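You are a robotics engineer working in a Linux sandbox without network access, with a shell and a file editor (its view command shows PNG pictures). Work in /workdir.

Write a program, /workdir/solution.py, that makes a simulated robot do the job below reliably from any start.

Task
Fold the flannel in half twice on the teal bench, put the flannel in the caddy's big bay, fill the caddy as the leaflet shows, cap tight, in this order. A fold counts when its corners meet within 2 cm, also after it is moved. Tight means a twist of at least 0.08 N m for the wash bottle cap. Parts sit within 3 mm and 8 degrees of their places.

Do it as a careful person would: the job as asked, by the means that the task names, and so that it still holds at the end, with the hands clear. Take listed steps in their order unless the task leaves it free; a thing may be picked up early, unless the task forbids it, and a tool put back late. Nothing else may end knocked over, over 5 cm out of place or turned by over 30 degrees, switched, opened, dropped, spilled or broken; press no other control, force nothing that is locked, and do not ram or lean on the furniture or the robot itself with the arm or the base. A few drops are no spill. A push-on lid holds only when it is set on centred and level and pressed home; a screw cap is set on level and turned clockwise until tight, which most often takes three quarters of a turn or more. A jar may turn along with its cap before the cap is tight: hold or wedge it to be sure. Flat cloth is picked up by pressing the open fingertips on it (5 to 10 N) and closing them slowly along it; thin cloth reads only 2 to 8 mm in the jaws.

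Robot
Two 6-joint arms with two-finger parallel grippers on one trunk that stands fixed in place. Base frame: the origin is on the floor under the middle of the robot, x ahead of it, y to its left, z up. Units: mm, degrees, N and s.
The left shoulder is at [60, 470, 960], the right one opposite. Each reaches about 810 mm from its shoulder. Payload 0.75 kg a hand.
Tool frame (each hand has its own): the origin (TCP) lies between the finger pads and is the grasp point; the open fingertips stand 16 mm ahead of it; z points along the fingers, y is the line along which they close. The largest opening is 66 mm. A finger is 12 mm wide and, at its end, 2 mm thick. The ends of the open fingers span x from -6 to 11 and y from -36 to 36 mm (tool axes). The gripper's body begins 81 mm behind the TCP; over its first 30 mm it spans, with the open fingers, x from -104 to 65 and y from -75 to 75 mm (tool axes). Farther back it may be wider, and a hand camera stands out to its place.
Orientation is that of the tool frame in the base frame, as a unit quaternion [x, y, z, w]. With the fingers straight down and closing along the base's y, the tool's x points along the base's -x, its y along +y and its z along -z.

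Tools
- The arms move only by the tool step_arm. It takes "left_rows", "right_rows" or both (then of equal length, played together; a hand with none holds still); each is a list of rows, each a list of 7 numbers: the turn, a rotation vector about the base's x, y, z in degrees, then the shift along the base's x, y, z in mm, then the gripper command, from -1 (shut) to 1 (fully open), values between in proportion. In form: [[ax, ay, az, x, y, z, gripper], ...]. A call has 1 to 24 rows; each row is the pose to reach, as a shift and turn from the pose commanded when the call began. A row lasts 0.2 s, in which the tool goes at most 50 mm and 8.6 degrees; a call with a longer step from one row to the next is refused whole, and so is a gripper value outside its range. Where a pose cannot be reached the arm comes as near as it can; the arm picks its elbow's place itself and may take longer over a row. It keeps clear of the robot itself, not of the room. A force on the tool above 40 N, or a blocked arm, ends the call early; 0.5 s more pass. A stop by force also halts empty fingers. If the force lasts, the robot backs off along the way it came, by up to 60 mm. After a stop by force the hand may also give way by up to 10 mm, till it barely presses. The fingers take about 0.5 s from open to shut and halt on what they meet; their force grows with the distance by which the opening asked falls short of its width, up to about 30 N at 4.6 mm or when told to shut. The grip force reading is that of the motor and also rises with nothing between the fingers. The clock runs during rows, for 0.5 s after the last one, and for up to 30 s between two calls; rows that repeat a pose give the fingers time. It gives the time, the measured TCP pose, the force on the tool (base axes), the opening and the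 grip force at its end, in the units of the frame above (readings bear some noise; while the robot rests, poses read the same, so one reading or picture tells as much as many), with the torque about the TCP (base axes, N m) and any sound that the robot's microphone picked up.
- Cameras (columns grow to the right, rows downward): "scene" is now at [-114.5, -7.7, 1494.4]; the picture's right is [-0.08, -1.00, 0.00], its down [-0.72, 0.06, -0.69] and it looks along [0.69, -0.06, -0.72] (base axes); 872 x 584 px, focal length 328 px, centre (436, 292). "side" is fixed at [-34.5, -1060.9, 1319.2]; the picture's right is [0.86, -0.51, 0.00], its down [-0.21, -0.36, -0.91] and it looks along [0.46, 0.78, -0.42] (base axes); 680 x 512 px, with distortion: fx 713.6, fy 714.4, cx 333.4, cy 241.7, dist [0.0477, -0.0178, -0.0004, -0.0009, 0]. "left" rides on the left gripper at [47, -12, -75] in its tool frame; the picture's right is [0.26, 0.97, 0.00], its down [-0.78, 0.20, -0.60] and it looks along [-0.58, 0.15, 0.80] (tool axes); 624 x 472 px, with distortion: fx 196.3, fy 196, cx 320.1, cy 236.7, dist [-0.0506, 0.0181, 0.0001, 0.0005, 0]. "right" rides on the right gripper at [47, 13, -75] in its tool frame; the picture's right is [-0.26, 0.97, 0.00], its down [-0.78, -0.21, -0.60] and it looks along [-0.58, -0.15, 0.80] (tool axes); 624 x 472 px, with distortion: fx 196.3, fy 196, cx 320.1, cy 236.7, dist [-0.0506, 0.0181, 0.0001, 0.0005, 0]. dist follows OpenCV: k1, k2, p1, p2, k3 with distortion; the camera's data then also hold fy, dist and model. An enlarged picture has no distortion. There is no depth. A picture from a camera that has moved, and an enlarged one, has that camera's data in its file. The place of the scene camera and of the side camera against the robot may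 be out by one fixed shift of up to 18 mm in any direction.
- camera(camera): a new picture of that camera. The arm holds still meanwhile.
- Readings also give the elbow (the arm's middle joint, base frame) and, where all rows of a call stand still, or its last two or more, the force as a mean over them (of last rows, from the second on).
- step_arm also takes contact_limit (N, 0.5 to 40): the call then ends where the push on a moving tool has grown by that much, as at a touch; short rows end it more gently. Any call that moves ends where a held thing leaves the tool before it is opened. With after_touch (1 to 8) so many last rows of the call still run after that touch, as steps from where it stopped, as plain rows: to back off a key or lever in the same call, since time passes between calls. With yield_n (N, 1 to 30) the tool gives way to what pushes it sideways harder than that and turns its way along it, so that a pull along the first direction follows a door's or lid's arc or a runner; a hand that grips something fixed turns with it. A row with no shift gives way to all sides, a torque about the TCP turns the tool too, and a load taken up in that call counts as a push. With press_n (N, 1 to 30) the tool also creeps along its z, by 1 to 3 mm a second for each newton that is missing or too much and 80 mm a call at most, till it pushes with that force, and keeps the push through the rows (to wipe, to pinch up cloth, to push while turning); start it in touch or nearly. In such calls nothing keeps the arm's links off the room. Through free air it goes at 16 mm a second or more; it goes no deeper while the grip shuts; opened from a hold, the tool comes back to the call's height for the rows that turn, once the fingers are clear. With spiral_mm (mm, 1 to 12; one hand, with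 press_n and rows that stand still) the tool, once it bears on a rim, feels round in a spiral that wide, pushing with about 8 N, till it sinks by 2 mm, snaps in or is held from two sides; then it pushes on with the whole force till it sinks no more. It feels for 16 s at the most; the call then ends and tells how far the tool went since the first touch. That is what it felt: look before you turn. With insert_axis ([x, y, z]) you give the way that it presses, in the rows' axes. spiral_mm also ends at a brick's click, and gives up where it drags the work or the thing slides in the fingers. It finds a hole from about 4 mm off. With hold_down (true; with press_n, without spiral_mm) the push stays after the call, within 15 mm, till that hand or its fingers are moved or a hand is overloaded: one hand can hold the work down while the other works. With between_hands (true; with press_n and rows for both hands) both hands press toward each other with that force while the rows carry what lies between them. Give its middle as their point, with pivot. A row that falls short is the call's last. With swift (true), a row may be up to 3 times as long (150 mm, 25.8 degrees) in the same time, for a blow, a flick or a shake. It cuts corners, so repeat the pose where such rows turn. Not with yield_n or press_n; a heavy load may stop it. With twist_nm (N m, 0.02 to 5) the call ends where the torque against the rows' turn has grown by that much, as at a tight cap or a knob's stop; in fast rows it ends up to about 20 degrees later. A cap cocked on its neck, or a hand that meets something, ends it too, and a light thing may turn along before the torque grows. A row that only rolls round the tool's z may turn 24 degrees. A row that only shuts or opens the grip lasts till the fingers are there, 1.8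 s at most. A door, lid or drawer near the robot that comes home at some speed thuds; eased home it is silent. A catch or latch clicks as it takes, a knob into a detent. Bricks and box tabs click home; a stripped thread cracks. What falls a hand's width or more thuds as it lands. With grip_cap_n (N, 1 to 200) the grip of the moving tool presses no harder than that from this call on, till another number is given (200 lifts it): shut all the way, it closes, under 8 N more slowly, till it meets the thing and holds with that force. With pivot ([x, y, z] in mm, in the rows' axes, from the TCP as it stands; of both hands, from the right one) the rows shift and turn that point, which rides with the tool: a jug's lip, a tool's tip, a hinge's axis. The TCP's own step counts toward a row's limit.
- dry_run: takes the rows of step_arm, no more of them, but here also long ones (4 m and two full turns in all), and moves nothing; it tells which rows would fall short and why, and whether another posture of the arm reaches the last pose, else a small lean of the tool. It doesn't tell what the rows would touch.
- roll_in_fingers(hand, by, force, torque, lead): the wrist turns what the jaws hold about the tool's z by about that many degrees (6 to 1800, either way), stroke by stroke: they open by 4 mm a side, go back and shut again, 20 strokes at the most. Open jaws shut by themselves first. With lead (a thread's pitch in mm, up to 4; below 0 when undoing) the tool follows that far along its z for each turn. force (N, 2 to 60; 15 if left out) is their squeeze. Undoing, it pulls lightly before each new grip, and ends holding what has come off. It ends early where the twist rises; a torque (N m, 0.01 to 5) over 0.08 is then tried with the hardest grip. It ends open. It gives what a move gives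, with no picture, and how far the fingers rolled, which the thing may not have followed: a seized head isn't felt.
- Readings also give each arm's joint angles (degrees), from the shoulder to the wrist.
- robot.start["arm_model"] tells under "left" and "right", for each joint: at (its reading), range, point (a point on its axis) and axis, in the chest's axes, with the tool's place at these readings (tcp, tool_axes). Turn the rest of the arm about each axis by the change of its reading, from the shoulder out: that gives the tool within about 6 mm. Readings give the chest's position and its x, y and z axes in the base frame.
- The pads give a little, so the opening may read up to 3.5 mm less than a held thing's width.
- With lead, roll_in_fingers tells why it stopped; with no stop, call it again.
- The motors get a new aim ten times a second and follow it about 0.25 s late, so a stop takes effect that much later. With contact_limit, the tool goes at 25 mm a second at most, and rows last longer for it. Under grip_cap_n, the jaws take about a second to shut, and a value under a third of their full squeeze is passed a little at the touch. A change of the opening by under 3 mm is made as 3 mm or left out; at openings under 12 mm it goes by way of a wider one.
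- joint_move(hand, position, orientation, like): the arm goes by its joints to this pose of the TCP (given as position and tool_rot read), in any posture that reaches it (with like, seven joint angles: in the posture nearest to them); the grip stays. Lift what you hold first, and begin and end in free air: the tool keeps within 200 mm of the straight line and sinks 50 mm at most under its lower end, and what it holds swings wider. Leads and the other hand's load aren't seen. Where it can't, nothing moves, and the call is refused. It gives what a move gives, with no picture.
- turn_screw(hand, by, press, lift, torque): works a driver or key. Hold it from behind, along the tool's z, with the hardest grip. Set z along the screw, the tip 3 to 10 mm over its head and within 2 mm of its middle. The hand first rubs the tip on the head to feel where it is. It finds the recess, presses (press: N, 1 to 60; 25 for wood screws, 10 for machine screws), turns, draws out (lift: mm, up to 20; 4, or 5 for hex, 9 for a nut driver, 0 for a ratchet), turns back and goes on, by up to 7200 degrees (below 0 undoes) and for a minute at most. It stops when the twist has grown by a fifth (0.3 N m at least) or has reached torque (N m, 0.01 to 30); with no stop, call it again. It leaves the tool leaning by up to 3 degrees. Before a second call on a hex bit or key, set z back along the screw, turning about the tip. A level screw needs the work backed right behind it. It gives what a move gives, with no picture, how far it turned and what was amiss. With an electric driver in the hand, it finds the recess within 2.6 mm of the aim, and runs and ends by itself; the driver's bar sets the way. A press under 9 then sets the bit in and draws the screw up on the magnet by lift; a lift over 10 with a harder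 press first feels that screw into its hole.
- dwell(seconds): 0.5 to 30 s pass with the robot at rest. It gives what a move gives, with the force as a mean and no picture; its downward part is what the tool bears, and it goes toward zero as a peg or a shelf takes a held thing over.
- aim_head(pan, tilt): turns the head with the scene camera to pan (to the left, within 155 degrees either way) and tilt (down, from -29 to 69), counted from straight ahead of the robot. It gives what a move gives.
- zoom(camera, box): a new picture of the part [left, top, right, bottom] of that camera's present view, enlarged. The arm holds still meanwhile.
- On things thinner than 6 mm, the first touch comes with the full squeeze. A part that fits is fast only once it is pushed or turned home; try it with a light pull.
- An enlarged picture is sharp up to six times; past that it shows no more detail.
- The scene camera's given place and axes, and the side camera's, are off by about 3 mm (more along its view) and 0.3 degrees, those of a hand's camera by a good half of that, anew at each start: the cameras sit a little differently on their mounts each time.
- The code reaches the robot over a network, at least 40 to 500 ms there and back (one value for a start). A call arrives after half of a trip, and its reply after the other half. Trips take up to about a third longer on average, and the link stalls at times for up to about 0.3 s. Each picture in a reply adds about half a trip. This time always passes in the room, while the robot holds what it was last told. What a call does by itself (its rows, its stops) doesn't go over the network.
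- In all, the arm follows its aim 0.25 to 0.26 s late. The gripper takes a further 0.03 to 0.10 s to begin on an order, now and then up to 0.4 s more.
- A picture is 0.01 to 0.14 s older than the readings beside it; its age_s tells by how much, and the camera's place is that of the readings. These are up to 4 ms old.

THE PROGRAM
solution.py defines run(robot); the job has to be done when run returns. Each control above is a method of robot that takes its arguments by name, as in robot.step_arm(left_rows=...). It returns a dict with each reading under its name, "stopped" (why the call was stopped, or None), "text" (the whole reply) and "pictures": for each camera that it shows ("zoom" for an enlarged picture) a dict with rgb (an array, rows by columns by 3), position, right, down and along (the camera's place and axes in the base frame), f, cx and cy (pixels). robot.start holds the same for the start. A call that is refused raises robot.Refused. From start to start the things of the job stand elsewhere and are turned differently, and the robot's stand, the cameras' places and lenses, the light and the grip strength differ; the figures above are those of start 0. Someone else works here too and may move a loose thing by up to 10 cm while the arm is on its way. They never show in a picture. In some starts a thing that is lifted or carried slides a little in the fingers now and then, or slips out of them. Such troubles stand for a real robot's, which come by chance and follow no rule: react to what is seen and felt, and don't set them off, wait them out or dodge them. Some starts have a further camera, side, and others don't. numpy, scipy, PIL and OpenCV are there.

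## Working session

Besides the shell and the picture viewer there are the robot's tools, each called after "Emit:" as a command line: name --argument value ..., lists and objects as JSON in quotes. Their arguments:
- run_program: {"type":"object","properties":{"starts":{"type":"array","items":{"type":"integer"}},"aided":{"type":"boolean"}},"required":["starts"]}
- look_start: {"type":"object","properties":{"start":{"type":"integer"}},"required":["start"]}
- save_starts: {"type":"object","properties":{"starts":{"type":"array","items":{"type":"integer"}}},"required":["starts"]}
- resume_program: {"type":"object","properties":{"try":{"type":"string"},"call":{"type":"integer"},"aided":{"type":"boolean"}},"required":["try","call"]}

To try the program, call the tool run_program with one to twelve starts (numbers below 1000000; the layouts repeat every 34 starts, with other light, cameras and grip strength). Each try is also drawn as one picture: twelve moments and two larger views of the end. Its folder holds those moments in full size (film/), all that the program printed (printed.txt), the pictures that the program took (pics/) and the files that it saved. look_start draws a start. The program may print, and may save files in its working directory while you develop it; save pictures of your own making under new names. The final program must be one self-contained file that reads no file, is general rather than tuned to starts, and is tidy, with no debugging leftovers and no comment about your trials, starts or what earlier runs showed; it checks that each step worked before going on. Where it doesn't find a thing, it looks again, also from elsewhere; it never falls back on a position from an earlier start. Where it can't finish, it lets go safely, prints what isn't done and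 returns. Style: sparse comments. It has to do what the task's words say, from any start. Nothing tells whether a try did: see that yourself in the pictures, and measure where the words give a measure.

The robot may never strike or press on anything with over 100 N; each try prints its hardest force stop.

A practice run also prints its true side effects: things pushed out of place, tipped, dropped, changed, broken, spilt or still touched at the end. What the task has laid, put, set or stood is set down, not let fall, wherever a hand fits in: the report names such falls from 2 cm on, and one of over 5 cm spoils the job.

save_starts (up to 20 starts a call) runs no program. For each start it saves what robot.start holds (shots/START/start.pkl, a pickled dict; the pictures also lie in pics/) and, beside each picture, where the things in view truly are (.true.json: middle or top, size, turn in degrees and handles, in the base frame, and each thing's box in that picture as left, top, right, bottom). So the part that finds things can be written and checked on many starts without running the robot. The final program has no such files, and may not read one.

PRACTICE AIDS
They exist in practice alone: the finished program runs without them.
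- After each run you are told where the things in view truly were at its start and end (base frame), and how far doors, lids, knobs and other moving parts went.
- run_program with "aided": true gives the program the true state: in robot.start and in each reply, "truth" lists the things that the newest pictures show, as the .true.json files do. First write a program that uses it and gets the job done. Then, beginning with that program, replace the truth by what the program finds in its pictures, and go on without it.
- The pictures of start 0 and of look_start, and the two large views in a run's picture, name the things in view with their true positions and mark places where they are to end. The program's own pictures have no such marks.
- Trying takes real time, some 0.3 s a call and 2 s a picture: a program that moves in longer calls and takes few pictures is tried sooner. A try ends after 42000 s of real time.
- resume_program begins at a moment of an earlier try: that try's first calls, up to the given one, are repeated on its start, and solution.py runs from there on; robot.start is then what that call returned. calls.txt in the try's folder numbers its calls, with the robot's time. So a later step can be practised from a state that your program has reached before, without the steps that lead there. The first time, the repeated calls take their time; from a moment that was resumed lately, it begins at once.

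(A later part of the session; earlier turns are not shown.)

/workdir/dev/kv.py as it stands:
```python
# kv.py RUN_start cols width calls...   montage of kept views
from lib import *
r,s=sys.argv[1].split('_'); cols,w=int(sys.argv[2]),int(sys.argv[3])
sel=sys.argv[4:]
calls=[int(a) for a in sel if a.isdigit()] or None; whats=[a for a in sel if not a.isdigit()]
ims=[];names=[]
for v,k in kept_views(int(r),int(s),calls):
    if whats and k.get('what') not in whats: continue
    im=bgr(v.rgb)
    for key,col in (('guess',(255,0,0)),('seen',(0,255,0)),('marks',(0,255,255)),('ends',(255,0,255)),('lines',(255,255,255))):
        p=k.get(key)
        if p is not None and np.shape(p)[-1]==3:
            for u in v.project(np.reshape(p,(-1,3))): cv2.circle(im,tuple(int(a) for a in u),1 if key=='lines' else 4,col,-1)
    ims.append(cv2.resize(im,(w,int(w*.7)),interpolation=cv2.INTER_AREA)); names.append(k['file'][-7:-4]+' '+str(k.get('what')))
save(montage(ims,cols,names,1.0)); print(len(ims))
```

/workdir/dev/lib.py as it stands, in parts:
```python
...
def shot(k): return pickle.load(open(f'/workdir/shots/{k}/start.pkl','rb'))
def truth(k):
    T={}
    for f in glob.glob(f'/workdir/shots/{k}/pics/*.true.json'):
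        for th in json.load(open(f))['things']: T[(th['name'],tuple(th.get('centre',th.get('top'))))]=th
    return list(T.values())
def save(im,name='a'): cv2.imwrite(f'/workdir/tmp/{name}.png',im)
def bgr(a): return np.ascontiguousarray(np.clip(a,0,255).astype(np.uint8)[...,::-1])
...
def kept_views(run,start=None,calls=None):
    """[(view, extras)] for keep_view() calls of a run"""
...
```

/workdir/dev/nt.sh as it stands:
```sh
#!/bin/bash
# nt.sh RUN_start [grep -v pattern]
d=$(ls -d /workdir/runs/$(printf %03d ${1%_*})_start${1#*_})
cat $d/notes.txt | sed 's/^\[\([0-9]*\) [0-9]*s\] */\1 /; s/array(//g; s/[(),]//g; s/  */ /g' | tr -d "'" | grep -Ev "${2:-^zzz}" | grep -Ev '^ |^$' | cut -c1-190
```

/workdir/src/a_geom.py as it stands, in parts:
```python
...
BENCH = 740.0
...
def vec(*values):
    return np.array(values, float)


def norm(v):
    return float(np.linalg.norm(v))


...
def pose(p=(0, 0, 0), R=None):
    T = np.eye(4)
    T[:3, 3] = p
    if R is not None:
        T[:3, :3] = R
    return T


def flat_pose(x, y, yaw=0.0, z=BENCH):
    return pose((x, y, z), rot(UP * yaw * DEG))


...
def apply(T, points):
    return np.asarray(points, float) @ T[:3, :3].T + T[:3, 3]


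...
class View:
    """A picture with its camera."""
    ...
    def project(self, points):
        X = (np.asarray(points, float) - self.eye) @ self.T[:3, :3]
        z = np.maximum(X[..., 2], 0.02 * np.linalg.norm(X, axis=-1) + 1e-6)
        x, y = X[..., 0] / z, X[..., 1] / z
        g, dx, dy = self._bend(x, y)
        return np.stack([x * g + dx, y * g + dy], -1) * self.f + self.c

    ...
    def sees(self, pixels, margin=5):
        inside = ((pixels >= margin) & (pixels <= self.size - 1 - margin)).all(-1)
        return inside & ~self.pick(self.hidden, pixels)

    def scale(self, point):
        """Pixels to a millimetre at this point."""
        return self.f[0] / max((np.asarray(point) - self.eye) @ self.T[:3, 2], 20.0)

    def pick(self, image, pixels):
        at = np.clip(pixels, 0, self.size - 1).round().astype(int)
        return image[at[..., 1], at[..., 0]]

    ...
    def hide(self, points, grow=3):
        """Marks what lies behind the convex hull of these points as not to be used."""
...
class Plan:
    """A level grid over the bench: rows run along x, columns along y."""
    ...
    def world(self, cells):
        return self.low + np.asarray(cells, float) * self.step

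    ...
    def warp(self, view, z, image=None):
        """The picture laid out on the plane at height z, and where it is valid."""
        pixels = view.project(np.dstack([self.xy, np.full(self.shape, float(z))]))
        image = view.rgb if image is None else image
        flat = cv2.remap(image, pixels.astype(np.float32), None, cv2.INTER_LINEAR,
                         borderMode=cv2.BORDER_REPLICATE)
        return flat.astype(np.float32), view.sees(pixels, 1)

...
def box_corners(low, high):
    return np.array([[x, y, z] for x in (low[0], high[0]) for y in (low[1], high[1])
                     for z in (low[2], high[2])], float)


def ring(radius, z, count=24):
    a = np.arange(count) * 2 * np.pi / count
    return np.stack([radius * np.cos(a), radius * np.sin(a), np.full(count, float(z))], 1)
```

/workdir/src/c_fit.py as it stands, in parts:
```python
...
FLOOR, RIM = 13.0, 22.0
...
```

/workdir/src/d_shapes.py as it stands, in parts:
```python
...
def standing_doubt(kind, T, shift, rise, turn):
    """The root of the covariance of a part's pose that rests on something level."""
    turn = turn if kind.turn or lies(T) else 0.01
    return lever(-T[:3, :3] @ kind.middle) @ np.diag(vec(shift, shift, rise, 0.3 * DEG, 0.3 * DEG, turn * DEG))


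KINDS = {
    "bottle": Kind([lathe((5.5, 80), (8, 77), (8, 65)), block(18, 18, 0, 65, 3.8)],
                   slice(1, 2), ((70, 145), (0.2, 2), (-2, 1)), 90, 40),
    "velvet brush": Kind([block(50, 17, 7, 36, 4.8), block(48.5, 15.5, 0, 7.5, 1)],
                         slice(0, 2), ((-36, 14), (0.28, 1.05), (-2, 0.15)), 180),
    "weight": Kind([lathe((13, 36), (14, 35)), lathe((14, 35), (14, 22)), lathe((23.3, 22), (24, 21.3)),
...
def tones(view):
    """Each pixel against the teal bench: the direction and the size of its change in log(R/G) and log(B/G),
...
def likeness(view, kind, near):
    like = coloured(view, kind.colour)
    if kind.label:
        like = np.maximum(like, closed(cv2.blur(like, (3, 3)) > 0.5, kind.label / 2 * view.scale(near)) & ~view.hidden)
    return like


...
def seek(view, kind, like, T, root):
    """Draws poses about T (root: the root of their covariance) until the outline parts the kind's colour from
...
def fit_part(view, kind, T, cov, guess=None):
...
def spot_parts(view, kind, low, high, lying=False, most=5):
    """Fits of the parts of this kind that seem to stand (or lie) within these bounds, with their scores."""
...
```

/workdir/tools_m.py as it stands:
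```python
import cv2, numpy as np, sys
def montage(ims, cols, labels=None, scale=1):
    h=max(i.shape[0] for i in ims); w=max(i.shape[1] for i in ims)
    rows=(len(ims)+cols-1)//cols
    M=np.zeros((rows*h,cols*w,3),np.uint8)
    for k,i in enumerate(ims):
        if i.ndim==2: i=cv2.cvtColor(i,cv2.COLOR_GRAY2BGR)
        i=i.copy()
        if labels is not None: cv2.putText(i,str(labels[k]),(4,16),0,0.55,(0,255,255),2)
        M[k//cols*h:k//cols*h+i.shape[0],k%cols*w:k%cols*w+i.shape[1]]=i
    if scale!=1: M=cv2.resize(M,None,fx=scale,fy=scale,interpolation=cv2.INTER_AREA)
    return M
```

```bash
cd /workdir/dev; cat > x.py <<'E'
from lib import *
log=pickle.load(open('/workdir/runs/058_start7/log.pkl','rb'))
for n,name,kw,r in log:
    if n in (349,350,353,354):
        print(n,[l for l in r['text'].split('\n') if not l.startswith(('left_','right_','chest','head','clock'))], [k for k in r if not k.startswith(('left_','right_'))])
        if n==349: print(np.round(kw['right_rows']))
E
python x.py
```

```text
349 ["right hand out of reach, approached as far as the arm can: row 7 (row 7: the arm can't take that pose from this posture; short by 5.0 mm and 2.0 degrees)", "right joints allow a turn about the tool's z of: [160.0, -230.0]"] ['stopped', 'text', 'clock', 'right hand out of reach, approached as far as the arm can', "right joints allow a turn about the tool's z of", 'chest position', 'chest axes', 'head pan, tilt', 'truth', 'pictures']
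[[   0.    0.   -0.    1.   -3.   20.   -1.]
 [   0.   -0.   -0.    0.   -4.   40.   -1.]
 [  -0.   -0.   -0.   -0.   -4.   59.   -1.]
 [   0.   -1.   -0.    4.   -2.   83.   -1.]
 [  -2.    4.    4.   -3.   18.   84.   -1.]
 [  -4.    8.    8.   -8.   34.   84.   -1.]
 [  -6.   12.   12.  -12.   49.   85.   -1.]
 [  -9.   18.   16.  -20.   66.   78.   -1.]
 [ -11.   22.   20.  -26.   82.   78.   -1.]
 [ -13.   27.   24.  -32.   97.   79.   -1.]
 [ -17.   30.   28.  -42.  112.   79.   -1.]
 [ -22.   34.   31.  -52.  126.   78.   -1.]
 [ -26.   37.   35.  -62.  140.   78.   -1.]
 [ -30.   40.   39.  -72.  154.   78.   -1.]
 [ -34.   44.   42.  -82.  168.   78.   -1.]
 [ -39.   47.   46.  -92.  182.   78.   -1.]
 [ -44.   49.   47. -105.  193.   78.   -1.]
 [ -50.   51.   50. -119.  204.   78.   -1.]
 [ -56.   53.   52. -132.  215.   78.   -1.]
 [ -62.   55.   54. -145.  226.   78.   -1.]
 [ -68.   57.   56. -159.  237.   78.   -1.]
 [ -74.   59.   58. -172.  248.   78.   -1.]
 [ -74.   59.   58. -173.  245.   60.   -1.]
 [ -74.   59.   58. -174.  245.   53.   -1.]]
350 ["right joints allow a turn about the tool's z of: [160.0, -220.0]"] ['stopped', 'text', 'clock', "right joints allow a turn about the tool's z of", 'chest position', 'chest axes', 'head pan, tilt', 'truth', 'pictures']
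353 ["right hand out of reach, approached as far as the arm can: row 1 (row 1: the arm can't take that pose from this posture; short by 36.0 mm and 0.0 degrees)", "right joints allow a turn about the tool's z of: [150.0, -240.0]"] ['stopped', 'text', 'clock', 'right hand out of reach, approached as far as the arm can', "right joints allow a turn about the tool's z of", 'chest position', 'chest axes', 'head pan, tilt', 'truth', 'pictures']
354 ["right joints allow a turn about the tool's z of: [200.0, -150.0]"] ['stopped', 'text', 'clock', "right joints allow a turn about the tool's z of", 'chest position', 'chest axes', 'head pan, tilt', 'truth', 'pictures']
```

```bash
cd /workdir/dev; cat > x.py <<'E'
from lib import *
import collections,re
C=collections.Counter()
for f in sorted(glob.glob('/workdir/runs/0[3-5]*/log.pkl')):
    log=pickle.load(open(f,'rb'))
    for n,name,kw,r in log:
        for l in r.get('text','').split('\n'):
            if l and not l.startswith(('left_','right_','chest','head','clock','left joints allow','right joints allow')):
                key=re.sub(r'[-\d.]+','#',l)[:110]
                C[key]+=1
                if 'reach' in l: print(f[14:26],n,len(kw.get('right_rows',kw.get('left_rows',[]))),l[:12],l[57:200])
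for k,v in C.most_common(40): print(v,k)
E
python x.py | cut -c1-220 | tail -90
```

```text
037_start3/l 19 16 right hand o : row 12 (row 12: joint 5 at its end (1 is at the shoulder); short by 18.0 mm and 2.0 degrees)
039_start3/l 138 6 right hand o : row 4 (row 4: joint 6 at its end (1 is at the shoulder); short by 6.0 mm and 4.0 degrees)
039_start3/l 152 14 right hand o : row 4 (row 4: the arm can't take that pose from this posture; short by 10.0 mm and 9.0 degrees)
039_start3/l 154 4 right hand o : row 1 (row 1: the arm can't take that pose from this posture; short by 12.0 mm and 1.0 degrees)
039_start3/l 170 15 right hand o : row 7 (row 7: the arm can't take that pose from this posture; short by 32.0 mm and 4.0 degrees)
042_start14/ 156 3 left hand ou  row 2 (row 2: joint 6 at its end (1 is at the shoulder); short by 5.0 mm and 2.0 degrees)
045_start24/ 138 2 left hand ou  row 1 (row 1: the arm would meet the robot's body; short by 10.0 mm and 1.0 degrees)
045_start24/ 139 1 left hand ou  row 1 (row 1: the arm would meet the robot's body; short by 4.0 mm and 1.0 degrees)
045_start24/ 140 1 left hand ou  row 1 (row 1: the arm would meet the robot's body; short by 4.0 mm and 1.0 degrees)
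045_start24/ 141 1 left hand ou  row 1 (row 1: the arm would meet the robot's body; short by 4.0 mm and 1.0 degrees)
045_start24/ 142 1 left hand ou  row 1 (row 1: the arm would meet the robot's body; short by 7.0 mm and 1.0 degrees)
045_start24/ 160 2 left hand ou  row 1 (row 1: the arm would meet the robot's body; short by 6.0 mm and 0.0 degrees)
045_start24/ 161 1 left hand ou  row 1 (row 1: the arm would meet the robot's body; short by 5.0 mm and 1.0 degrees)
045_start24/ 161 1 right hand o : row 1 (row 1: the arm would meet the robot's body; short by 6.0 mm and 1.0 degrees)
045_start24/ 162 1 right hand o : row 1 (row 1: the arm would meet the robot's body; short by 7.0 mm and 1.0 degrees)
045_start24/ 163 1 right hand o : row 1 (row 1: the arm would meet the robot's body; short by 7.0 mm and 1.0 degrees)
045_start24/ 164 1 left hand ou  row 1 (row 1: the arm would meet the robot's body; short by 3.0 mm and 0.0 degrees)
045_start24/ 164 1 right hand o : row 1 (row 1: the arm would meet the robot's body; short by 7.0 mm and 1.0 degrees)
045_start24/ 182 1 left hand ou  row 1 (row 1: the arm would meet the robot's body; short by 3.0 mm and 0.0 degrees)
054_start5/l 91 13 left hand ou  row 9 (row 9: joint 2 at its end (1 is at the shoulder); short by 6.0 mm and 1.0 degrees)
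058_start5/l 231 16 left hand ou  row 16 (row 16: joint 2 at its end (1 is at the shoulder); short by 7.0 mm and 1.0 degrees)
058_start7/l 349 24 right hand o : row 7 (row 7: the arm can't take that pose from this posture; short by 5.0 mm and 2.0 degrees)
058_start7/l 353 5 right hand o : row 1 (row 1: the arm can't take that pose from this posture; short by 36.0 mm and 0.0 degrees)
1158 # times; it has an f, cx and cy of its own
206 taken
39 stopped in row # (right hand): the torque grew by the amount asked; the commanded pose is now the measured one
9 fingers rolled: #
9 strokes: #
9 left hand out of reach, approached as far as the arm can: row # (row #: the arm would meet the robot's body; s
7 stopped in row # (right hand): the held thing left the tool; the commanded pose is now the measured one
6 stopped: the twist at the wrist rose to the torque asked for
5 right hand out of reach, approached as far as the arm can: row # (row #: the arm can't take that pose from thi
4 stopped in row # (left hand): the held thing left the tool; the commanded pose is now the measured one
4 right hand out of reach, approached as far as the arm can: row # (row #: the arm would meet the robot's body; 
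3 left hand out of reach, approached as far as the arm can: row # (row #: joint # at its end (# is at the should
2 right hand out of reach, approached as far as the arm can: row # (row #: joint # at its end (# is at the shoul
1 stopped: it turns too hard, or the strokes slip, at about # N m
1 stopped: the jaws are shut, and hold nothing
1 heard: thud, thud, thud
```

```bash
cd /workdir; dev/nt.sh 58_13 'settle|press|tips|corner|TRUE|sight' | awk '$1>=195' | head -60; cd dev; python kv.py 058_13 4 400 search
```

```text
208 follow 0.91 854 [-0.27 -2.01 0.17 0.02 0.03 -0.45]
208 packet 0.49375793 [[-56.0 77.0] [-72.0 -59.0] [51.0 -88.0] [101.0 59.0]] [166.26 156.26] -11.74 68.91
217 follow 0.91 834 [ 0.06 -0.02 0.08 0.02 0.02 0.01]
217 packet 0.49956802 [[-59.0 80.0] [-81.0 -56.0] [54.0 -86.0] [101.0 59.0]] [163.45 159.32] -12.45 68.35
217 CHECKPOINT stowed
218 stock bottle 0.73 0.75 118 [ 316.59 -274.42 739.97] [0. 0.01 1. ]
218 stock velvet brush 0.92 0.81 208 [ 241.41 -318.08 740.28] [-0.01 -0. 1. ]
218 stock weight 0.78 0.66 126 [ 346.64 -419.03 739.88] [-0. 0.02 1. ]
218 stock stylus brush 0.93 0.93 57 [ 376.4 -256.03 739.9 ] [-0. 0. 1.]
218 stock stand 0.97 1.00 112 [ 485.18 -232.47 739.87] [0. 0. 1.]
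218 stock adapter 0.95 0.82 87 [ 393.88 -319.88 739.93] [ 0. -0. 1.]
218 stock cap 0.94 0.96 47 [ 600.74 -394.21 739.98] [ 0. -0.01 1. ]
220 stock stand 0.85 0.92 94 [ 486.51 -232.86 739.49] [ 0.01 -0. 1. ]
222 stock bottle 0.78 0.68 120 [ 318.74 -274.92 739.72] [-0.01 0.01 1. ]
222 stock stylus brush 0.74 0.95 42 [ 378.16 -256.66 739.76] [-0. -0. 1.]
222 stock adapter 0.78 0.73 79 [ 395.61 -320.62 740.08] [-0.01 0. 1. ]
224 stock bottle 0.60 0.74 151 [ 317.76 -276.42 740.9 ] [-0. -0.01 1. ]
224 stock weight 0.72 0.79 101 [ 348.85 -421.61 739.22] [0. 0. 1.]
224 stock cap 0.70 0.62 16 [ 395.43 -315.8 739.98] [-0. -0.01 1. ]
226 stock cap 0.54 0.80 35 [ 603.51 -396.15 740.02] [-0. 0. 1.]
228 stock stand 0.81 0.88 165 [ 486.07 -232.75 739.84] [ 0. -0.01 1. ]
228 pick weight 0.51 tilt 0.00 facing 14.99 29 28 True 30 0
230 closely weight 0.83 0.74 271 [ 0.13 0.56 -4.03 0.03 0.12 0. ]
232 closely weight 0.75 0.72 274 [-0.52 0.29 0.33 0.04 0.16 -0. ]
235 gripped 26.90 32.70 [-0.1 -0.67 0.4 ]
238 in hand weight 0.83 0.64 162 [-1.98 -0.35 -1.88 -0.02 -2.05 -0.03]
238 caddy 0.88 216 [-0.78 0.13 0.17 -0.04 -0.23 -0.04]
241 entered [-0.08 0.24 9.56] 17.50 [ 0.6 0.5 -1.6]
242 down [-0.01 -0.52 -1.46] [-0.7 0.7 0.4]
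245 caddy 0.83 252 [ 0.34 0.15 0.28 -0.07 -0.24 0.04]
245 closely weight 0.79 0.72 261 [-0.07 -0.49 -2.13 0.09 0.07 -0. ]
245 SEATED weight -2.06
245 CHECKPOINT part1
245 pick adapter 22.41 tilt 0.00 facing -30.01 9.5 38 True 20 0
247 closely adapter 0.98 0.79 161 [ 0.33 -1.11 -2.2 -0.15 -0.08 -0. ]
249 closely adapter 0.98 0.83 172 [-0.11 0.38 0.07 -0.17 -0.13 -0. ]
252 gripped 37.10 18.10 [0.35 0.15 1.19]
255 in hand adapter 1.00 0.81 137 [ 0.18 -0.36 -1.87 0.13 -0.86 -0.01]
255 caddy 0.80 265 [ 0.04 -0.27 0.7 -0.05 -0.27 0.01]
258 entered [-0.32 0.75 21.7 ] 29.50 [ 1. -0.1 1.7]
259 down [ 0.02 0.68 -0.77] [0.2 0.3 4.6]
262 caddy 0.72 255 [-0.1 0.2 0.39 -0.09 -0.25 0.03]
262 closely adapter 1.00 0.76 156 [ 0.05 0.37 -0.31 0.19 -0.11 -0. ]
262 SEATED adapter -0.40
262 CHECKPOINT part2
265 stock bottle 0.74 0.71 112 [ 316.54 -274.37 739.8 ] [0. 0.01 1. ]
265 stock velvet brush 0.92 0.86 220 [ 241.33 -318.26 740.28] [-0. 0. 1.]
265 stock stylus brush 0.91 0.97 59 [ 376.33 -256.03 739.86] [0. 0. 1.]
265 stock stand 0.98 1.00 112 [ 485.2 -232.55 739.87] [0. 0. 1.]
265 stock cap 0.93 0.94 46 [ 600.7 -394.32 739.99] [0.01 0. 1. ]
267 stock stand 0.82 0.95 99 [ 486.77 -233.11 739.43] [0. 0. 1.]
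269 stock bottle 0.73 0.68 122 [ 318.39 -274.48 739.73] [-0.01 0. 1. ]
269 stock stylus brush 0.76 0.93 42 [ 378.05 -256.62 739.73] [-0. -0. 1.]
271 stock bottle 0.62 0.76 155 [ 317.51 -276.87 740.74] [-0. -0.01 1. ]
273 stock cap 0.52 0.89 39 [ 603.14 -396.29 739.96] [ 0.01 -0.01 1. ]
275 stock stand 0.85 0.84 150 [ 486.01 -232.7 739.8 ] [ 0.01 -0.01 1. ]
275 TROUBLE Traceback most recent call last:
<run_path>.Trouble: the adapter was not found
277 follow 0.91 838 [ 0.36 -0.18 0.17 0.02 0.03 -0.04]
277 packet 0.49954414 [[-59.0 81.0] [-81.0 -55.0] [54.0 -86.0] [100.0 47.0]] [169.76 154.56] -13.80 71.52
12
```

View /workdir/tmp/a.png

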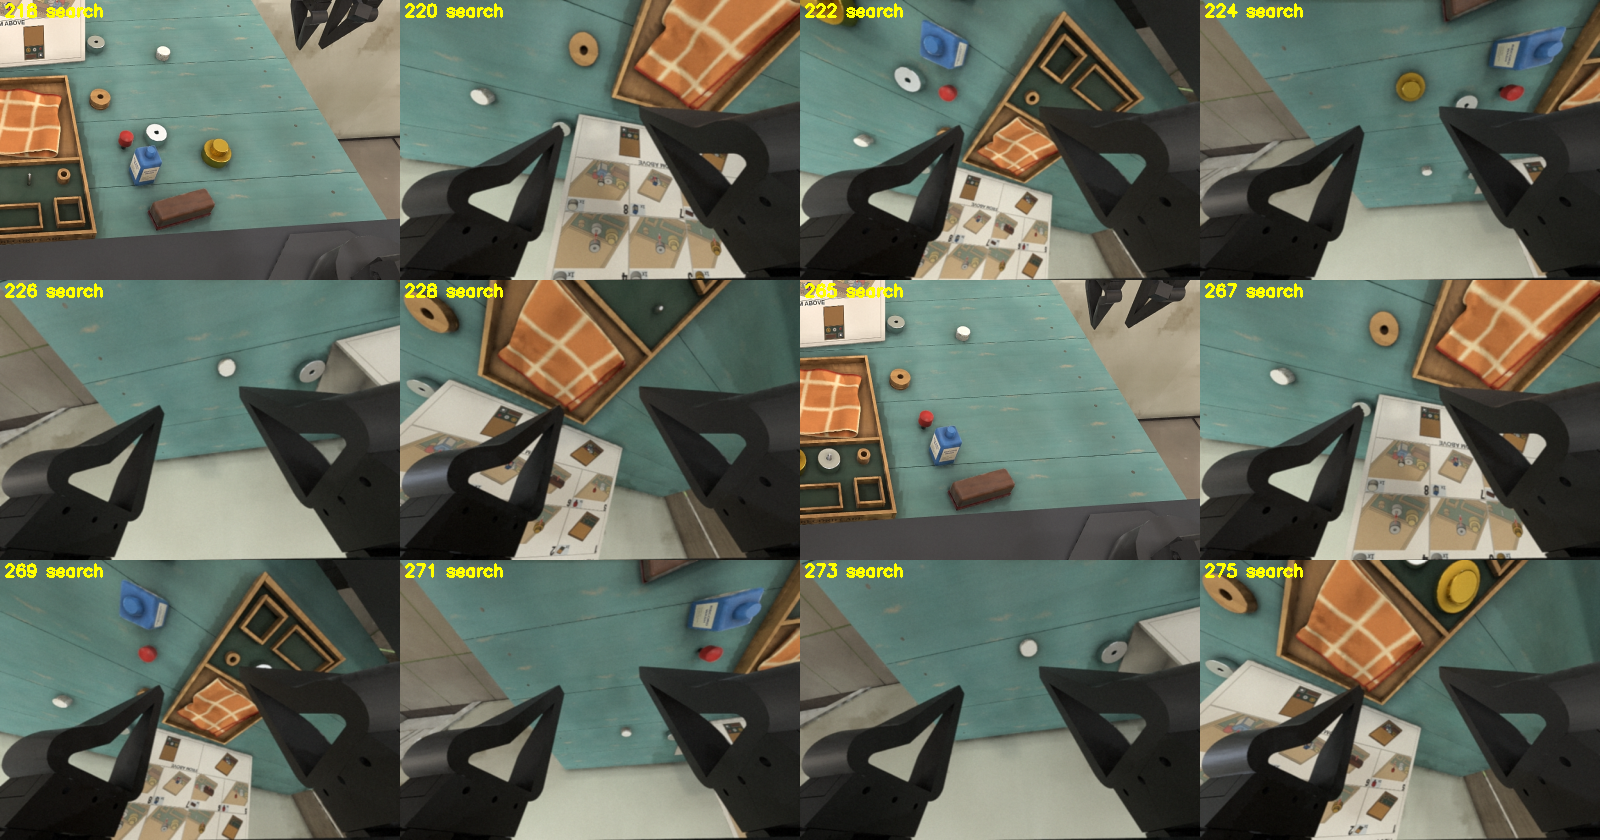

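```bash
cd /workdir/dev; cat > x.py <<'E'
from lib import *
for v,k in kept_views(58,13,[218,226,265,273,275]):
    for p in (vec(647,-255,758),vec(394,-320,758)):
        pts=ring(12,0,16)+p; px=v.project(pts)
        if v.sees(px).mean()>.5: print(k['file'][-7:-4],p,[np.percentile(v.pick(t,px),[10,50,90]).round(2) for t in tones(v)], np.median(v.pick(v.rgb,px),0))
    hits=spot_parts(v,KINDS['adapter'],k['low'],k['high']); print([(round(s,2),round(f.share,2),f.T[:3,3].round()) for s,f in hits])
for s in range(34):
    T=truth(s); c=[t for t in T if t['name']=='record care caddy'][0]['centre']
    v=View(shot(s)['pictures']['scene'])
    out=[]
    for t in T:
        if 'adapter' in t['name']:
            p=vec(*t['centre'][:2],758); px=v.project(ring(12,0,16)+p)
            out.append((p[:2].round().tolist(),[float(np.median(v.pick(t,px)).round(2)) for t in tones(v)]))
    print(s,[(a,np.round(b,2).tolist()) for a,b in out])
E
python x.py
```

```text
218 [ 647. -255.  758.] [array([-57.27, -11.25,  -7.48]), array([0.03, 0.17, 0.26]), array([-0.7 , -0.03,  0.18])] [125.5 145.5 129.5]
218 [ 394. -320.  758.] [array([11.42, 12.03, 12.6 ]), array([0.24, 0.25, 0.25]), array([0.47, 0.48, 0.49])] [250. 247. 241.]
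[(0.95, 0.8, array([ 394., -320.,  740.]))]
226 [ 647. -255.  758.] [array([-56.41,  -5.12,  -1.57]), array([0.05, 0.26, 0.29]), array([-0.38, -0.11,  0.05])] [119.5 118.5 108. ]
[]
265 [ 647. -255.  758.] [array([-40.73, -10.26,  -7.65]), array([0.03, 0.17, 0.26]), array([-0.47, -0.03,  0.18])] [130.5 148.  133.5]
265 [ 394. -320.  758.] [array([-159.07, -101.14,  -22.72]), array([0.  , 0.01, 0.01]), array([-0.02,  0.  ,  0.03])] [116.  149.5 137.5]
[]
273 [ 647. -255.  758.] [array([-22.97,  -2.72,  -0.71]), array([0.05, 0.26, 0.28]), array([-0.44, -0.12,  0.05])] [101.5 104.5  97.5]
[]
275 [ 647. -255.  758.] [array([-3.91, -1.48, 19.36]), array([0.03, 0.24, 0.25]), array([0.03, 0.36, 0.44])] [148.  150.5 136.5]
[]
0 [([570.0, -318.0], [7.36, 0.05, 0.01]), ([652.0, -247.0], [-3.82, 0.09, -0.01])]
1 [([444.0, -363.0], [1.42, 0.27, 0.59]), ([470.0, -269.0], [-1.88, 0.27, 0.52])]
2 [([305.0, -300.0], [13.02, 0.25, 0.49]), ([351.0, -424.0], [12.16, 0.24, 0.4])]
3 [([714.0, -255.0], [-3.7, 0.24, 0.29]), ([501.0, -245.0], [3.27, 0.24, 0.47])]
4 [([324.0, -231.0], [5.69, 0.25, 0.45]), ([578.0, -318.0], [7.93, 0.23, 0.4])]
5 [([705.0, -390.0], [0.05, 0.22, 0.39]), ([484.0, -492.0], [9.03, 0.23, 0.4])]
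6 [([519.0, -226.0], [0.18, 0.19, -0.05]), ([686.0, -356.0], [-1.6, 0.11, -0.13])]
7 [([575.0, -392.0], [-1.66, 0.21, 0.1]), ([320.0, -273.0], [9.9, 0.24, 0.26])]
8 [([678.0, -541.0], [-12.51, 0.16, -0.43]), ([672.0, -350.0], [-5.7, 0.12, -0.28])]
9 [([529.0, -392.0], [3.18, 0.23, 0.12]), ([599.0, -304.0], [-3.38, 0.24, 0.05])]
10 [([342.0, -390.0], [1.26, 0.2, 0.09]), ([607.0, -348.0], [-2.25, 0.17, -0.22])]
11 [([408.0, -257.0], [-3.95, 0.22, 0.15]), ([334.0, -360.0], [2.69, 0.23, 0.13])]
12 [([508.0, -288.0], [9.07, 0.24, 0.06]), ([608.0, -189.0], [-1.32, 0.17, -0.47])]
13 [([404.0, -323.0], [16.37, 0.24, 0.68]), ([646.0, -256.0], [-3.2, 0.24, 0.39])]
14 [([546.0, -468.0], [1.32, 0.24, 0.36]), ([284.0, -338.0], [1.99, 0.26, 0.41])]
15 [([407.0, -293.0], [9.87, 0.26, 0.42]), ([500.0, -294.0], [6.47, 0.25, 0.35])]
16 [([727.0, -311.0], [-4.6, 0.13, -0.33]), ([557.0, -454.0], [8.92, 0.08, -0.23])]
17 [([560.0, -449.0], [8.28, 0.18, 0.1]), ([363.0, -364.0], [17.35, 0.22, 0.37])]
18 [([485.0, -509.0], [3.63, 0.22, 0.25]), ([555.0, -444.0], [2.92, 0.22, 0.28])]
19 [([540.0, -457.0], [1.23, 0.16, 0.05]), ([516.0, -359.0], [1.56, 0.18, -0.16])]
20 [([522.0, -241.0], [0.45, 0.26, 0.36]), ([615.0, -374.0], [92.96, 0.34, -0.07])]
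21 [([566.0, -266.0], [2.96, 0.25, 0.33]), ([694.0, -199.0], [-4.67, 0.25, 0.21])]
22 [([417.0, -315.0], [8.58, 0.24, 0.21]), ([609.0, -391.0], [2.76, 0.25, -0.47])]
23 [([534.0, -359.0], [1.09, 0.21, 0.1]), ([524.0, -483.0], [-2.11, 0.16, -0.06])]
24 [([381.0, -317.0], [4.91, 0.25, 0.44]), ([318.0, -422.0], [7.54, 0.25, 0.38])]
25 [([698.0, -523.0], [1.53, 0.18, 0.11]), ([612.0, -452.0], [0.21, 0.22, 0.21])]
26 [([450.0, -307.0], [17.07, 0.17, 0.08]), ([676.0, -297.0], [-4.16, 0.1, -0.29])]
27 [([420.0, -376.0], [0.83, 0.26, 0.25]), ([613.0, -378.0], [-1.49, 0.24, 0.09])]
28 [([569.0, -467.0], [6.17, 0.19, -0.01]), ([639.0, -419.0], [-1.42, 0.2, 0.03])]
29 [([545.0, -431.0], [6.32, 0.15, 0.01]), ([527.0, -244.0], [2.56, 0.18, 0.0])]
30 [([523.0, -446.0], [4.8, 0.22, -0.04]), ([617.0, -278.0], [-5.12, 0.22, -0.07])]
31 [([410.0, -426.0], [13.47, 0.23, 0.05]), ([690.0, -420.0], [0.52, 0.08, -0.37])]
32 [([470.0, -488.0], [-0.37, 0.25, 0.38]), ([484.0, -265.0], [2.18, 0.25, 0.41])]
33 [([425.0, -211.0], [6.22, 0.26, 0.47]), ([617.0, -344.0], [3.61, 0.24, 0.28])]
```

```bash
cd /workdir/dev; cat > x.py <<'E'
from lib import *
ims=[];names=[]
for v,k in kept_views(58,13,[218,226,265,273]):
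    p=vec(647,-255,750); px=v.project(p); h=int(45*v.scale(p)); box=np.clip(np.r_[px-h,px+h],0,np.r_[v.size,v.size]).astype(int)
    like=likeness(v,KINDS['adapter'],p)
    for im in (bgr(v.rgb),np.dstack([like*255]*3).astype(np.uint8)):
        ims.append(cv2.resize(im[box[1]:box[3],box[0]:box[2]],(300,300),interpolation=cv2.INTER_CUBIC)); names.append(k['file'][-7:-4])
    T=flat_pose(645,-254); kind=KINDS['adapter']
    s,T2=seek(v,kind,like,T,standing_doubt(kind,T,7,0,12)); fit=fit_part(v,kind,T2,standing_doubt(kind,T,3,1,8)@standing_doubt(kind,T,3,1,8).T); print(s,T2[:3,3],fit.share,fit.T[:3,3],k['low'],k['high'])
save(montage(ims,4,names,1.0))
E
python x.py; grep -i -A3 adapter ../runs/058_start13/printed.txt | head
```

```text
0.9156075716018677 [ 635.08 -252.27  740.  ] 0.9484536082474226 [ 635.26 -252.86  740.02] [ 156.06 -587.4   740.  ] [ 706.06 -107.4   740.  ]
0.737742006778717 [ 636.87 -256.83  740.  ] 0.7904761904761904 [ 637.6  -256.65  739.92] [ 391.06 -593.4   590.  ] [ 691.06 -293.4   890.  ]
0.9183794260025024 [ 635.02 -252.65  740.  ] 0.9591836734693877 [ 635.34 -253.01  740.01] [ 156.06 -587.4   740.  ] [ 706.06 -107.4   740.  ]
0.7167037129402161 [ 637.84 -256.93  740.  ] 0.8240740740740741 [ 637.77 -256.65  739.86] [ 391.06 -593.4   590.  ] [ 691.06 -293.4   890.  ]
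Not done: fill the caddy; screw the cap on tight (the adapter was not found)
```

View /workdir/tmp/a.png

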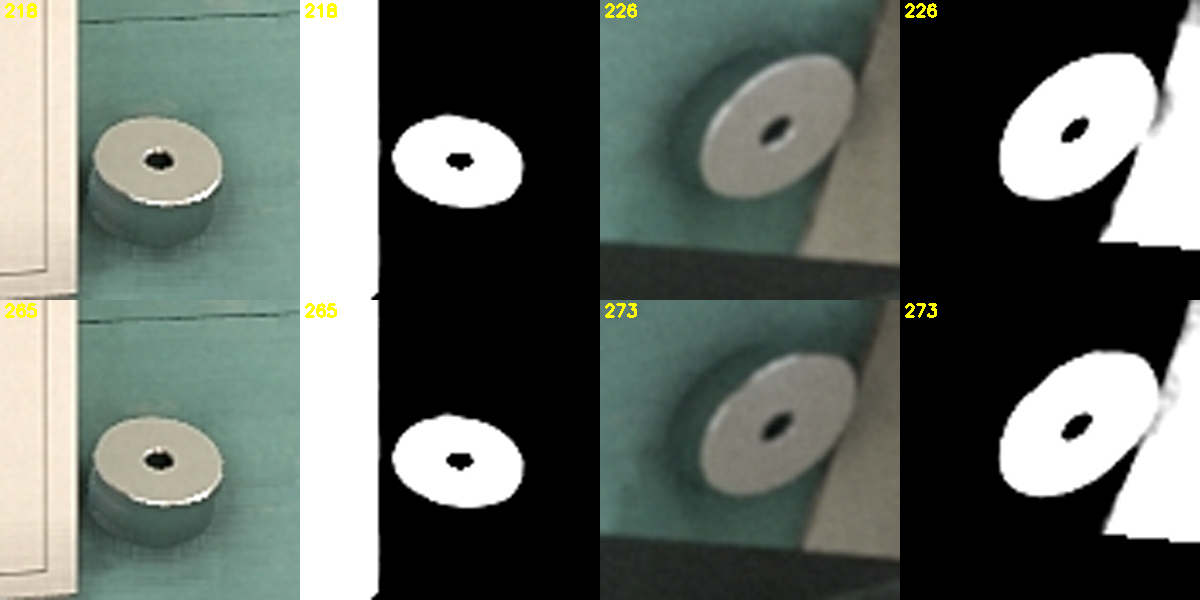

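```bash
cd /workdir/dev; cat > x.py <<'E'
from lib import *
def blobs_old(flat,size):
    return cv2.GaussianBlur(flat, (0, 0), 0.7 * size) - 0.7 * cv2.GaussianBlur(flat, (0, 0), 2 * size),0.08
def blobs_new(flat,size):
    inner=cv2.GaussianBlur(flat,(0,0),0.6*size); soft=cv2.GaussianBlur(flat,(0,0),0.3*size)
    around=np.sort([ndimage.shift(soft,d[:2],order=0) for d in ring(1.7*size,0,8)],0)
    return inner-around[:6].mean(0),0.1
import collections
R=collections.defaultdict(list)
def test(v,low,high,things,tag):
    for t in things:
        name={'record wash bottle':'bottle','wash bottle cap':'cap'}.get(t['name'])
        for k in KINDS:
            if name is None and k in t['name']: name=k
        if name is None or name=='stand' and 'stand' not in t['name']: continue
        kind=KINDS[name]; p=vec(*t['centre'][:2],BENCH)
        if not((p[:2]>low[:2]).all() and (p[:2]<high[:2]).all()) or not v.sees(v.project(p+kind.middle)): continue
        like=likeness(v,kind,p); plan=Plan(low,high,3.0)
        flat,valid=plan.warp(v,BENCH+kind.middle[2],cv2.GaussianBlur(like,(0,0),1.0)); size=np.sqrt(kind.skin[:,:2].max(0).prod())/3
        out=[]
        for f in (blobs_old,blobs_new):
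            blob,th=f(flat*valid,size); peaks=np.argwhere((blob>th)&(blob>=ndimage.maximum_filter(blob,9)))
            peaks=sorted(peaks,key=lambda c:-blob[tuple(c)]); d=[norm(plan.world(c)-p[:2]) for c in peaks]
            r=[i for i,x in enumerate(d) if x<22]; out.append((r[0],round(d[r[0]]),round(float(blob[tuple(peaks[r[0]])]),2)) if r else (99,0,0))
        R[name].append([o[0] for o in out])
        if max(o[0] for o in out)>2: print(tag,name,p[:2].round(),out)
for s in range(34):
    T=truth(s); c=vec(*[t for t in T if t['name']=='record care caddy'][0]['centre'][:2],BENCH)
    v=View(shot(s)['pictures']['scene']); v.hide(apply(pose(c),box_corners((-165,-103,0),(165,103,RIM))),1)
    test(v,c+vec(-220,-520,0),c+vec(330,-40,0),T,s)
for v,k in kept_views(58,13,[218,226,265,273]):
    test(v,k['low'],k['high'],[dict(name='adapter',centre=(636,-254))],k['file'][-7:])
for k,r in R.items(): r=np.array(r); print(k,len(r),(r>=5).sum(0),(r==0).sum(0))
E
python x.py
```

```text
0 adapter [ 652. -247.] [(3, 20, 0.5), (4, 17, 0.71)]
0 stylus brush [ 673. -386.] [(99, 0, 0), (99, 0, 0)]
1 bottle [ 713. -272.] [(99, 0, 0), (99, 0, 0)]
2 bottle [ 564. -380.] [(1, 21, 0.51), (99, 0, 0)]
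2 adapter [ 305. -300.] [(1, 6, 0.55), (5, 6, 0.73)]
2 adapter [ 351. -424.] [(2, 8, 0.55), (6, 8, 0.72)]
2 cap [ 417. -254.] [(2, 14, 0.64), (36, 17, 0.77)]
3 bottle [ 439. -342.] [(99, 0, 0), (99, 0, 0)]
3 adapter [ 714. -255.] [(2, 7, 0.55), (5, 7, 0.71)]
3 adapter [ 501. -245.] [(1, 6, 0.56), (3, 6, 0.75)]
4 bottle [ 440. -266.] [(99, 0, 0), (1, 17, 0.65)]
4 adapter [ 324. -231.] [(1, 4, 0.55), (3, 4, 0.73)]
5 bottle [ 774. -379.] [(99, 0, 0), (99, 0, 0)]
5 adapter [ 705. -390.] [(3, 4, 0.53), (2, 4, 0.74)]
5 adapter [ 484. -492.] [(1, 6, 0.55), (4, 6, 0.74)]
5 cap [ 541. -359.] [(3, 13, 0.61), (2, 13, 0.74)]
6 adapter [ 519. -226.] [(1, 15, 0.56), (4, 16, 0.76)]
6 adapter [ 686. -356.] [(3, 18, 0.54), (6, 18, 0.73)]
6 stylus brush [ 657. -205.] [(0, 19, 0.56), (99, 0, 0)]
6 cap [ 499. -288.] [(3, 19, 0.64), (99, 0, 0)]
7 bottle [ 383. -223.] [(99, 0, 0), (1, 11, 0.65)]
7 adapter [ 575. -392.] [(0, 12, 0.57), (3, 12, 0.74)]
7 cap [ 670. -215.] [(3, 15, 0.63), (4, 21, 0.72)]
8 bottle [ 300. -397.] [(99, 0, 0), (1, 9, 0.71)]
8 adapter [ 678. -541.] [(5, 16, 0.35), (9, 16, 0.47)]
8 stand [ 595. -335.] [(0, 21, 0.62), (99, 0, 0)]
9 adapter [ 529. -392.] [(1, 13, 0.56), (5, 13, 0.74)]
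9 adapter [ 599. -304.] [(2, 11, 0.56), (3, 11, 0.75)]
9 cap [ 245. -268.] [(3, 13, 0.65), (1, 13, 0.78)]
9 stand [ 545. -285.] [(99, 0, 0), (99, 0, 0)]
10 bottle [ 445. -276.] [(99, 0, 0), (1, 12, 0.58)]
10 adapter [ 342. -390.] [(0, 12, 0.56), (4, 12, 0.74)]
10 adapter [ 607. -348.] [(1, 16, 0.56), (3, 16, 0.75)]
10 cap [ 676. -333.] [(99, 0, 0), (99, 0, 0)]
10 stand [ 545. -285.] [(0, 18, 0.62), (99, 0, 0)]
11 adapter [ 408. -257.] [(0, 17, 0.61), (64, 17, 0.79)]
11 adapter [ 334. -360.] [(1, 17, 0.6), (65, 17, 0.78)]
11 stylus brush [ 559. -325.] [(0, 19, 0.55), (99, 0, 0)]
11 cap [ 516. -416.] [(99, 0, 0), (99, 0, 0)]
11 stand [ 595. -235.] [(99, 0, 0), (99, 0, 0)]
12 bottle [ 432. -247.] [(99, 0, 0), (1, 11, 0.69)]
12 adapter [ 608. -189.] [(5, 9, 0.21), (6, 9, 0.3)]
13 bottle [ 326. -277.] [(99, 0, 0), (99, 0, 0)]
13 adapter [ 404. -323.] [(0, 3, 0.56), (3, 3, 0.75)]
13 adapter [ 646. -256.] [(2, 2, 0.5), (5, 2, 0.74)]
14 bottle [ 419. -541.] [(99, 0, 0), (99, 0, 0)]
14 adapter [ 546. -468.] [(1, 10, 0.58), (4, 8, 0.76)]
14 adapter [ 284. -338.] [(2, 5, 0.58), (3, 5, 0.77)]
14 cap [ 661. -367.] [(3, 15, 0.65), (14, 22, 0.74)]
16 adapter [ 727. -311.] [(2, 20, 0.54), (3, 20, 0.72)]
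16 adapter [ 557. -454.] [(1, 20, 0.55), (99, 0, 0)]
16 cap [ 648. -427.] [(99, 0, 0), (2, 17, 0.72)]
16 stand [ 595. -335.] [(99, 0, 0), (0, 18, 0.78)]
17 bottle [ 352. -278.] [(99, 0, 0), (1, 11, 0.57)]
17 adapter [ 363. -364.] [(2, 14, 0.55), (4, 14, 0.74)]
17 cap [ 665. -250.] [(2, 18, 0.65), (99, 0, 0)]
18 bottle [ 697. -412.] [(99, 0, 0), (99, 0, 0)]
18 adapter [ 485. -509.] [(1, 13, 0.58), (3, 13, 0.76)]
18 adapter [ 555. -444.] [(2, 12, 0.58), (4, 15, 0.76)]
18 cap [ 659. -267.] [(3, 18, 0.6), (2, 12, 0.69)]
19 bottle [ 674. -456.] [(99, 0, 0), (99, 0, 0)]
19 adapter [ 540. -457.] [(2, 17, 0.56), (5, 17, 0.74)]
19 adapter [ 516. -359.] [(0, 14, 0.56), (3, 14, 0.75)]
19 cap [ 292. -382.] [(2, 13, 0.66), (36, 13, 0.79)]
20 bottle [ 547. -338.] [(1, 20, 0.46), (99, 0, 0)]
20 adapter [ 615. -374.] [(5, 21, 0.36), (6, 21, 0.53)]
20 cap [ 611. -441.] [(2, 16, 0.66), (3, 5, 0.75)]
21 adapter [ 694. -199.] [(1, 4, 0.53), (3, 1, 0.75)]
22 bottle [ 445. -243.] [(99, 0, 0), (1, 14, 0.58)]
22 adapter [ 609. -391.] [(5, 14, 0.29), (6, 14, 0.41)]
23 bottle [ 290. -285.] [(99, 0, 0), (99, 0, 0)]
23 adapter [ 534. -359.] [(0, 11, 0.57), (4, 11, 0.75)]
23 adapter [ 524. -483.] [(2, 16, 0.55), (5, 16, 0.73)]
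23 cap [ 375. -263.] [(2, 11, 0.64), (37, 16, 0.77)]
24 bottle [ 569. -226.] [(99, 0, 0), (99, 0, 0)]
24 adapter [ 318. -422.] [(2, 6, 0.58), (3, 9, 0.76)]
24 cap [ 305. -262.] [(3, 10, 0.64), (2, 13, 0.77)]
25 bottle [ 358. -417.] [(99, 0, 0), (1, 17, 0.64)]
25 adapter [ 612. -452.] [(2, 10, 0.55), (3, 10, 0.72)]
25 cap [ 464. -332.] [(3, 11, 0.65), (2, 17, 0.76)]
26 bottle [ 324. -290.] [(99, 0, 0), (1, 5, 0.71)]
27 adapter [ 613. -378.] [(0, 11, 0.57), (3, 11, 0.75)]
27 cap [ 321. -330.] [(3, 12, 0.65), (1, 14, 0.78)]
28 bottle [ 290. -314.] [(99, 0, 0), (99, 0, 0)]
28 adapter [ 569. -467.] [(4, 13, 0.49), (7, 13, 0.65)]
28 adapter [ 639. -419.] [(1, 12, 0.53), (4, 12, 0.72)]
28 cap [ 448. -422.] [(1, 13, 0.66), (37, 20, 0.74)]
29 bottle [ 437. -256.] [(99, 0, 0), (1, 13, 0.62)]
29 adapter [ 545. -431.] [(2, 15, 0.57), (3, 15, 0.74)]
29 adapter [ 527. -244.] [(4, 14, 0.55), (4, 14, 0.73)]
30 bottle [ 372. -451.] [(99, 0, 0), (1, 13, 0.74)]
30 adapter [ 617. -278.] [(3, 13, 0.52), (2, 13, 0.7)]
30 cap [ 372. -264.] [(3, 13, 0.63), (2, 16, 0.77)]
31 adapter [ 410. -426.] [(2, 11, 0.54), (5, 11, 0.72)]
31 adapter [ 690. -420.] [(0, 20, 0.55), (4, 20, 0.73)]
31 stand [ 545. -285.] [(0, 17, 0.64), (99, 0, 0)]
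32 bottle [ 707. -359.] [(99, 0, 0), (99, 0, 0)]
32 adapter [ 470. -488.] [(1, 8, 0.55), (3, 8, 0.73)]
32 adapter [ 484. -265.] [(0, 8, 0.56), (4, 8, 0.73)]
33 bottle [ 312. -208.] [(99, 0, 0), (1, 11, 0.66)]
33 adapter [ 617. -344.] [(1, 7, 0.58), (3, 7, 0.76)]
218.pkl adapter [ 636. -254.] [(7, 3, 0.39), (6, 3, 0.69)]
265.pkl adapter [ 636. -254.] [(6, 3, 0.39), (5, 3, 0.69)]
bottle 34 [23 13] [1 0]
weight 34 [0 0] [34 34]
adapter 70 [ 6 19] [17  1]
stylus brush 34 [1 3] [33 31]
cap 34 [3 9] [0 3]
stand 29 [3 5] [23 19]
```

```bash
cd /workdir/dev; cat > x.py <<'E'
from lib import *
for s in range(34):
    T=truth(s); c=vec(*[t for t in T if t['name']=='record care caddy'][0]['centre'][:2],BENCH)
    L=[t for t in T if 'leaflet' in t['name']]; F=[t for t in T if t['name']=='flannel'][0]
    if s==0: print(L,F)
    print(s,c[:2],[(np.round(l.get('centre',l.get('top'))).tolist(),l.get('yaw'),l.get('size')) for l in L], np.round(F['own_corners'])[:,:2].astype(int).tolist())
E
python x.py | cut -c1-600
```

```text
[] {'name': 'flannel', 'centre': [431.0, 273.0, 741.0], 'corners': [[333.0, 84.0, 741.0], [621.0, 180.0, 741.0], [519.0, 465.0, 743.0], [231.0, 368.0, 741.0]], 'top_z': 744.0, 'own_corners': [[231.0, 368.0, 741.0], [333.0, 84.0, 741.0], [621.0, 180.0, 741.0], [519.0, 465.0, 743.0]], 'lies_open': 1.0, 'box': [324, 131, 486, 262]}
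0 [435. -70.] [] [[231, 368], [333, 84], [621, 180], [519, 465]]
1 [435. -20.] [] [[309, 461], [306, 159], [610, 150], [613, 453]]
2 [ 435. -120.] [] [[301, 303], [347, 6], [647, 44], [602, 343]]
3 [485. -70.] [] [[360, 440], [314, 141], [613, 89], [659, 388]]
4 [485. -70.] [] [[383, 433], [345, 134], [646, 89], [684, 389]]
5 [ 535. -170.] [] [[325, 294], [388, -1], [686, 56], [624, 352]]
6 [485. -70.] [] [[321, 427], [351, 127], [654, 151], [623, 452]]
7 [385. -70.] [] [[246, 423], [245, 121], [549, 115], [549, 417]]
8 [ 485. -170.] [] [[279, 246], [364, -44], [657, 36], [572, 326]]
9 [ 435. -120.] [] [[327, 381], [310, 80], [613, 57], [630, 358]]
10 [ 435. -120.] [] [[281, 398], [250, 98], [552, 60], [583, 361]]
11 [485. -70.] [] [[358, 441], [315, 143], [615, 93], [658, 392]]
12 [435. -20.] [] [[228, 450], [269, 151], [571, 186], [529, 486]]
13 [385. -70.] [([683.0, 13.0, 873.0], -87.0, [420.0, 193.0, 265.0])] [[224, 346], [281, 50], [580, 100], [523, 397]]
14 [ 435. -170.] [] [[253, 264], [375, -12], [655, 105], [534, 381]]
15 [435. -20.] [([761.0, 34.0, 873.0], -85.0, [420.0, 193.0, 265.0])] [[254, 497], [261, 195], [565, 197], [557, 499]]
16 [ 485. -170.] [] [[378, 339], [333, 40], [633, -12], [678, 287]]
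17 [ 435. -120.] [] [[316, 427], [298, 126], [600, 101], [619, 403]]
18 [ 435. -120.] [] [[274, 366], [258, 65], [561, 42], [577, 344]]
19 [ 435. -120.] [([745.0, 10.0, 873.0], -87.0, [420.0, 193.0, 265.0])] [[233, 310], [306, 17], [602, 84], [529, 377]]
20 [485. -70.] [] [[349, 423], [344, 121], [647, 109], [653, 411]]
21 [435. -20.] [] [[260, 433], [321, 137], [620, 193], [559, 489]]
22 [435. -20.] [] [[275, 479], [329, 183], [629, 231], [575, 528]]
23 [ 435. -120.] [] [[289, 303], [327, 4], [629, 35], [591, 335]]
24 [385. -70.] [([716.0, 76.0, 873.0], -98.0, [420.0, 193.0, 265.0])] [[210, 385], [301, 98], [592, 184], [501, 472]]
25 [ 485. -170.] [] [[385, 338], [351, 38], [652, -3], [686, 297]]
26 [435. -20.] [] [[334, 488], [333, 186], [637, 180], [637, 482]]
27 [ 485. -120.] [] [[309, 382], [356, 84], [657, 126], [610, 424]]
28 [ 485. -170.] [] [[315, 249], [357, -50], [658, -14], [617, 285]]
29 [485. -70.] [] [[400, 491], [312, 202], [600, 107], [689, 396]]
30 [ 435. -120.] [([749.0, 38.0, 873.0], -100.0, [420.0, 193.0, 265.0])] [[252, 368], [329, 76], [624, 148], [547, 440]]
31 [ 435. -120.] [] [[295, 353], [330, 53], [633, 82], [598, 382]]
32 [ 435. -120.] [] [[242, 321], [350, 39], [636, 141], [528, 424]]
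33 [435. -20.] [] [[298, 426], [304, 124], [608, 124], [602, 426]]
```

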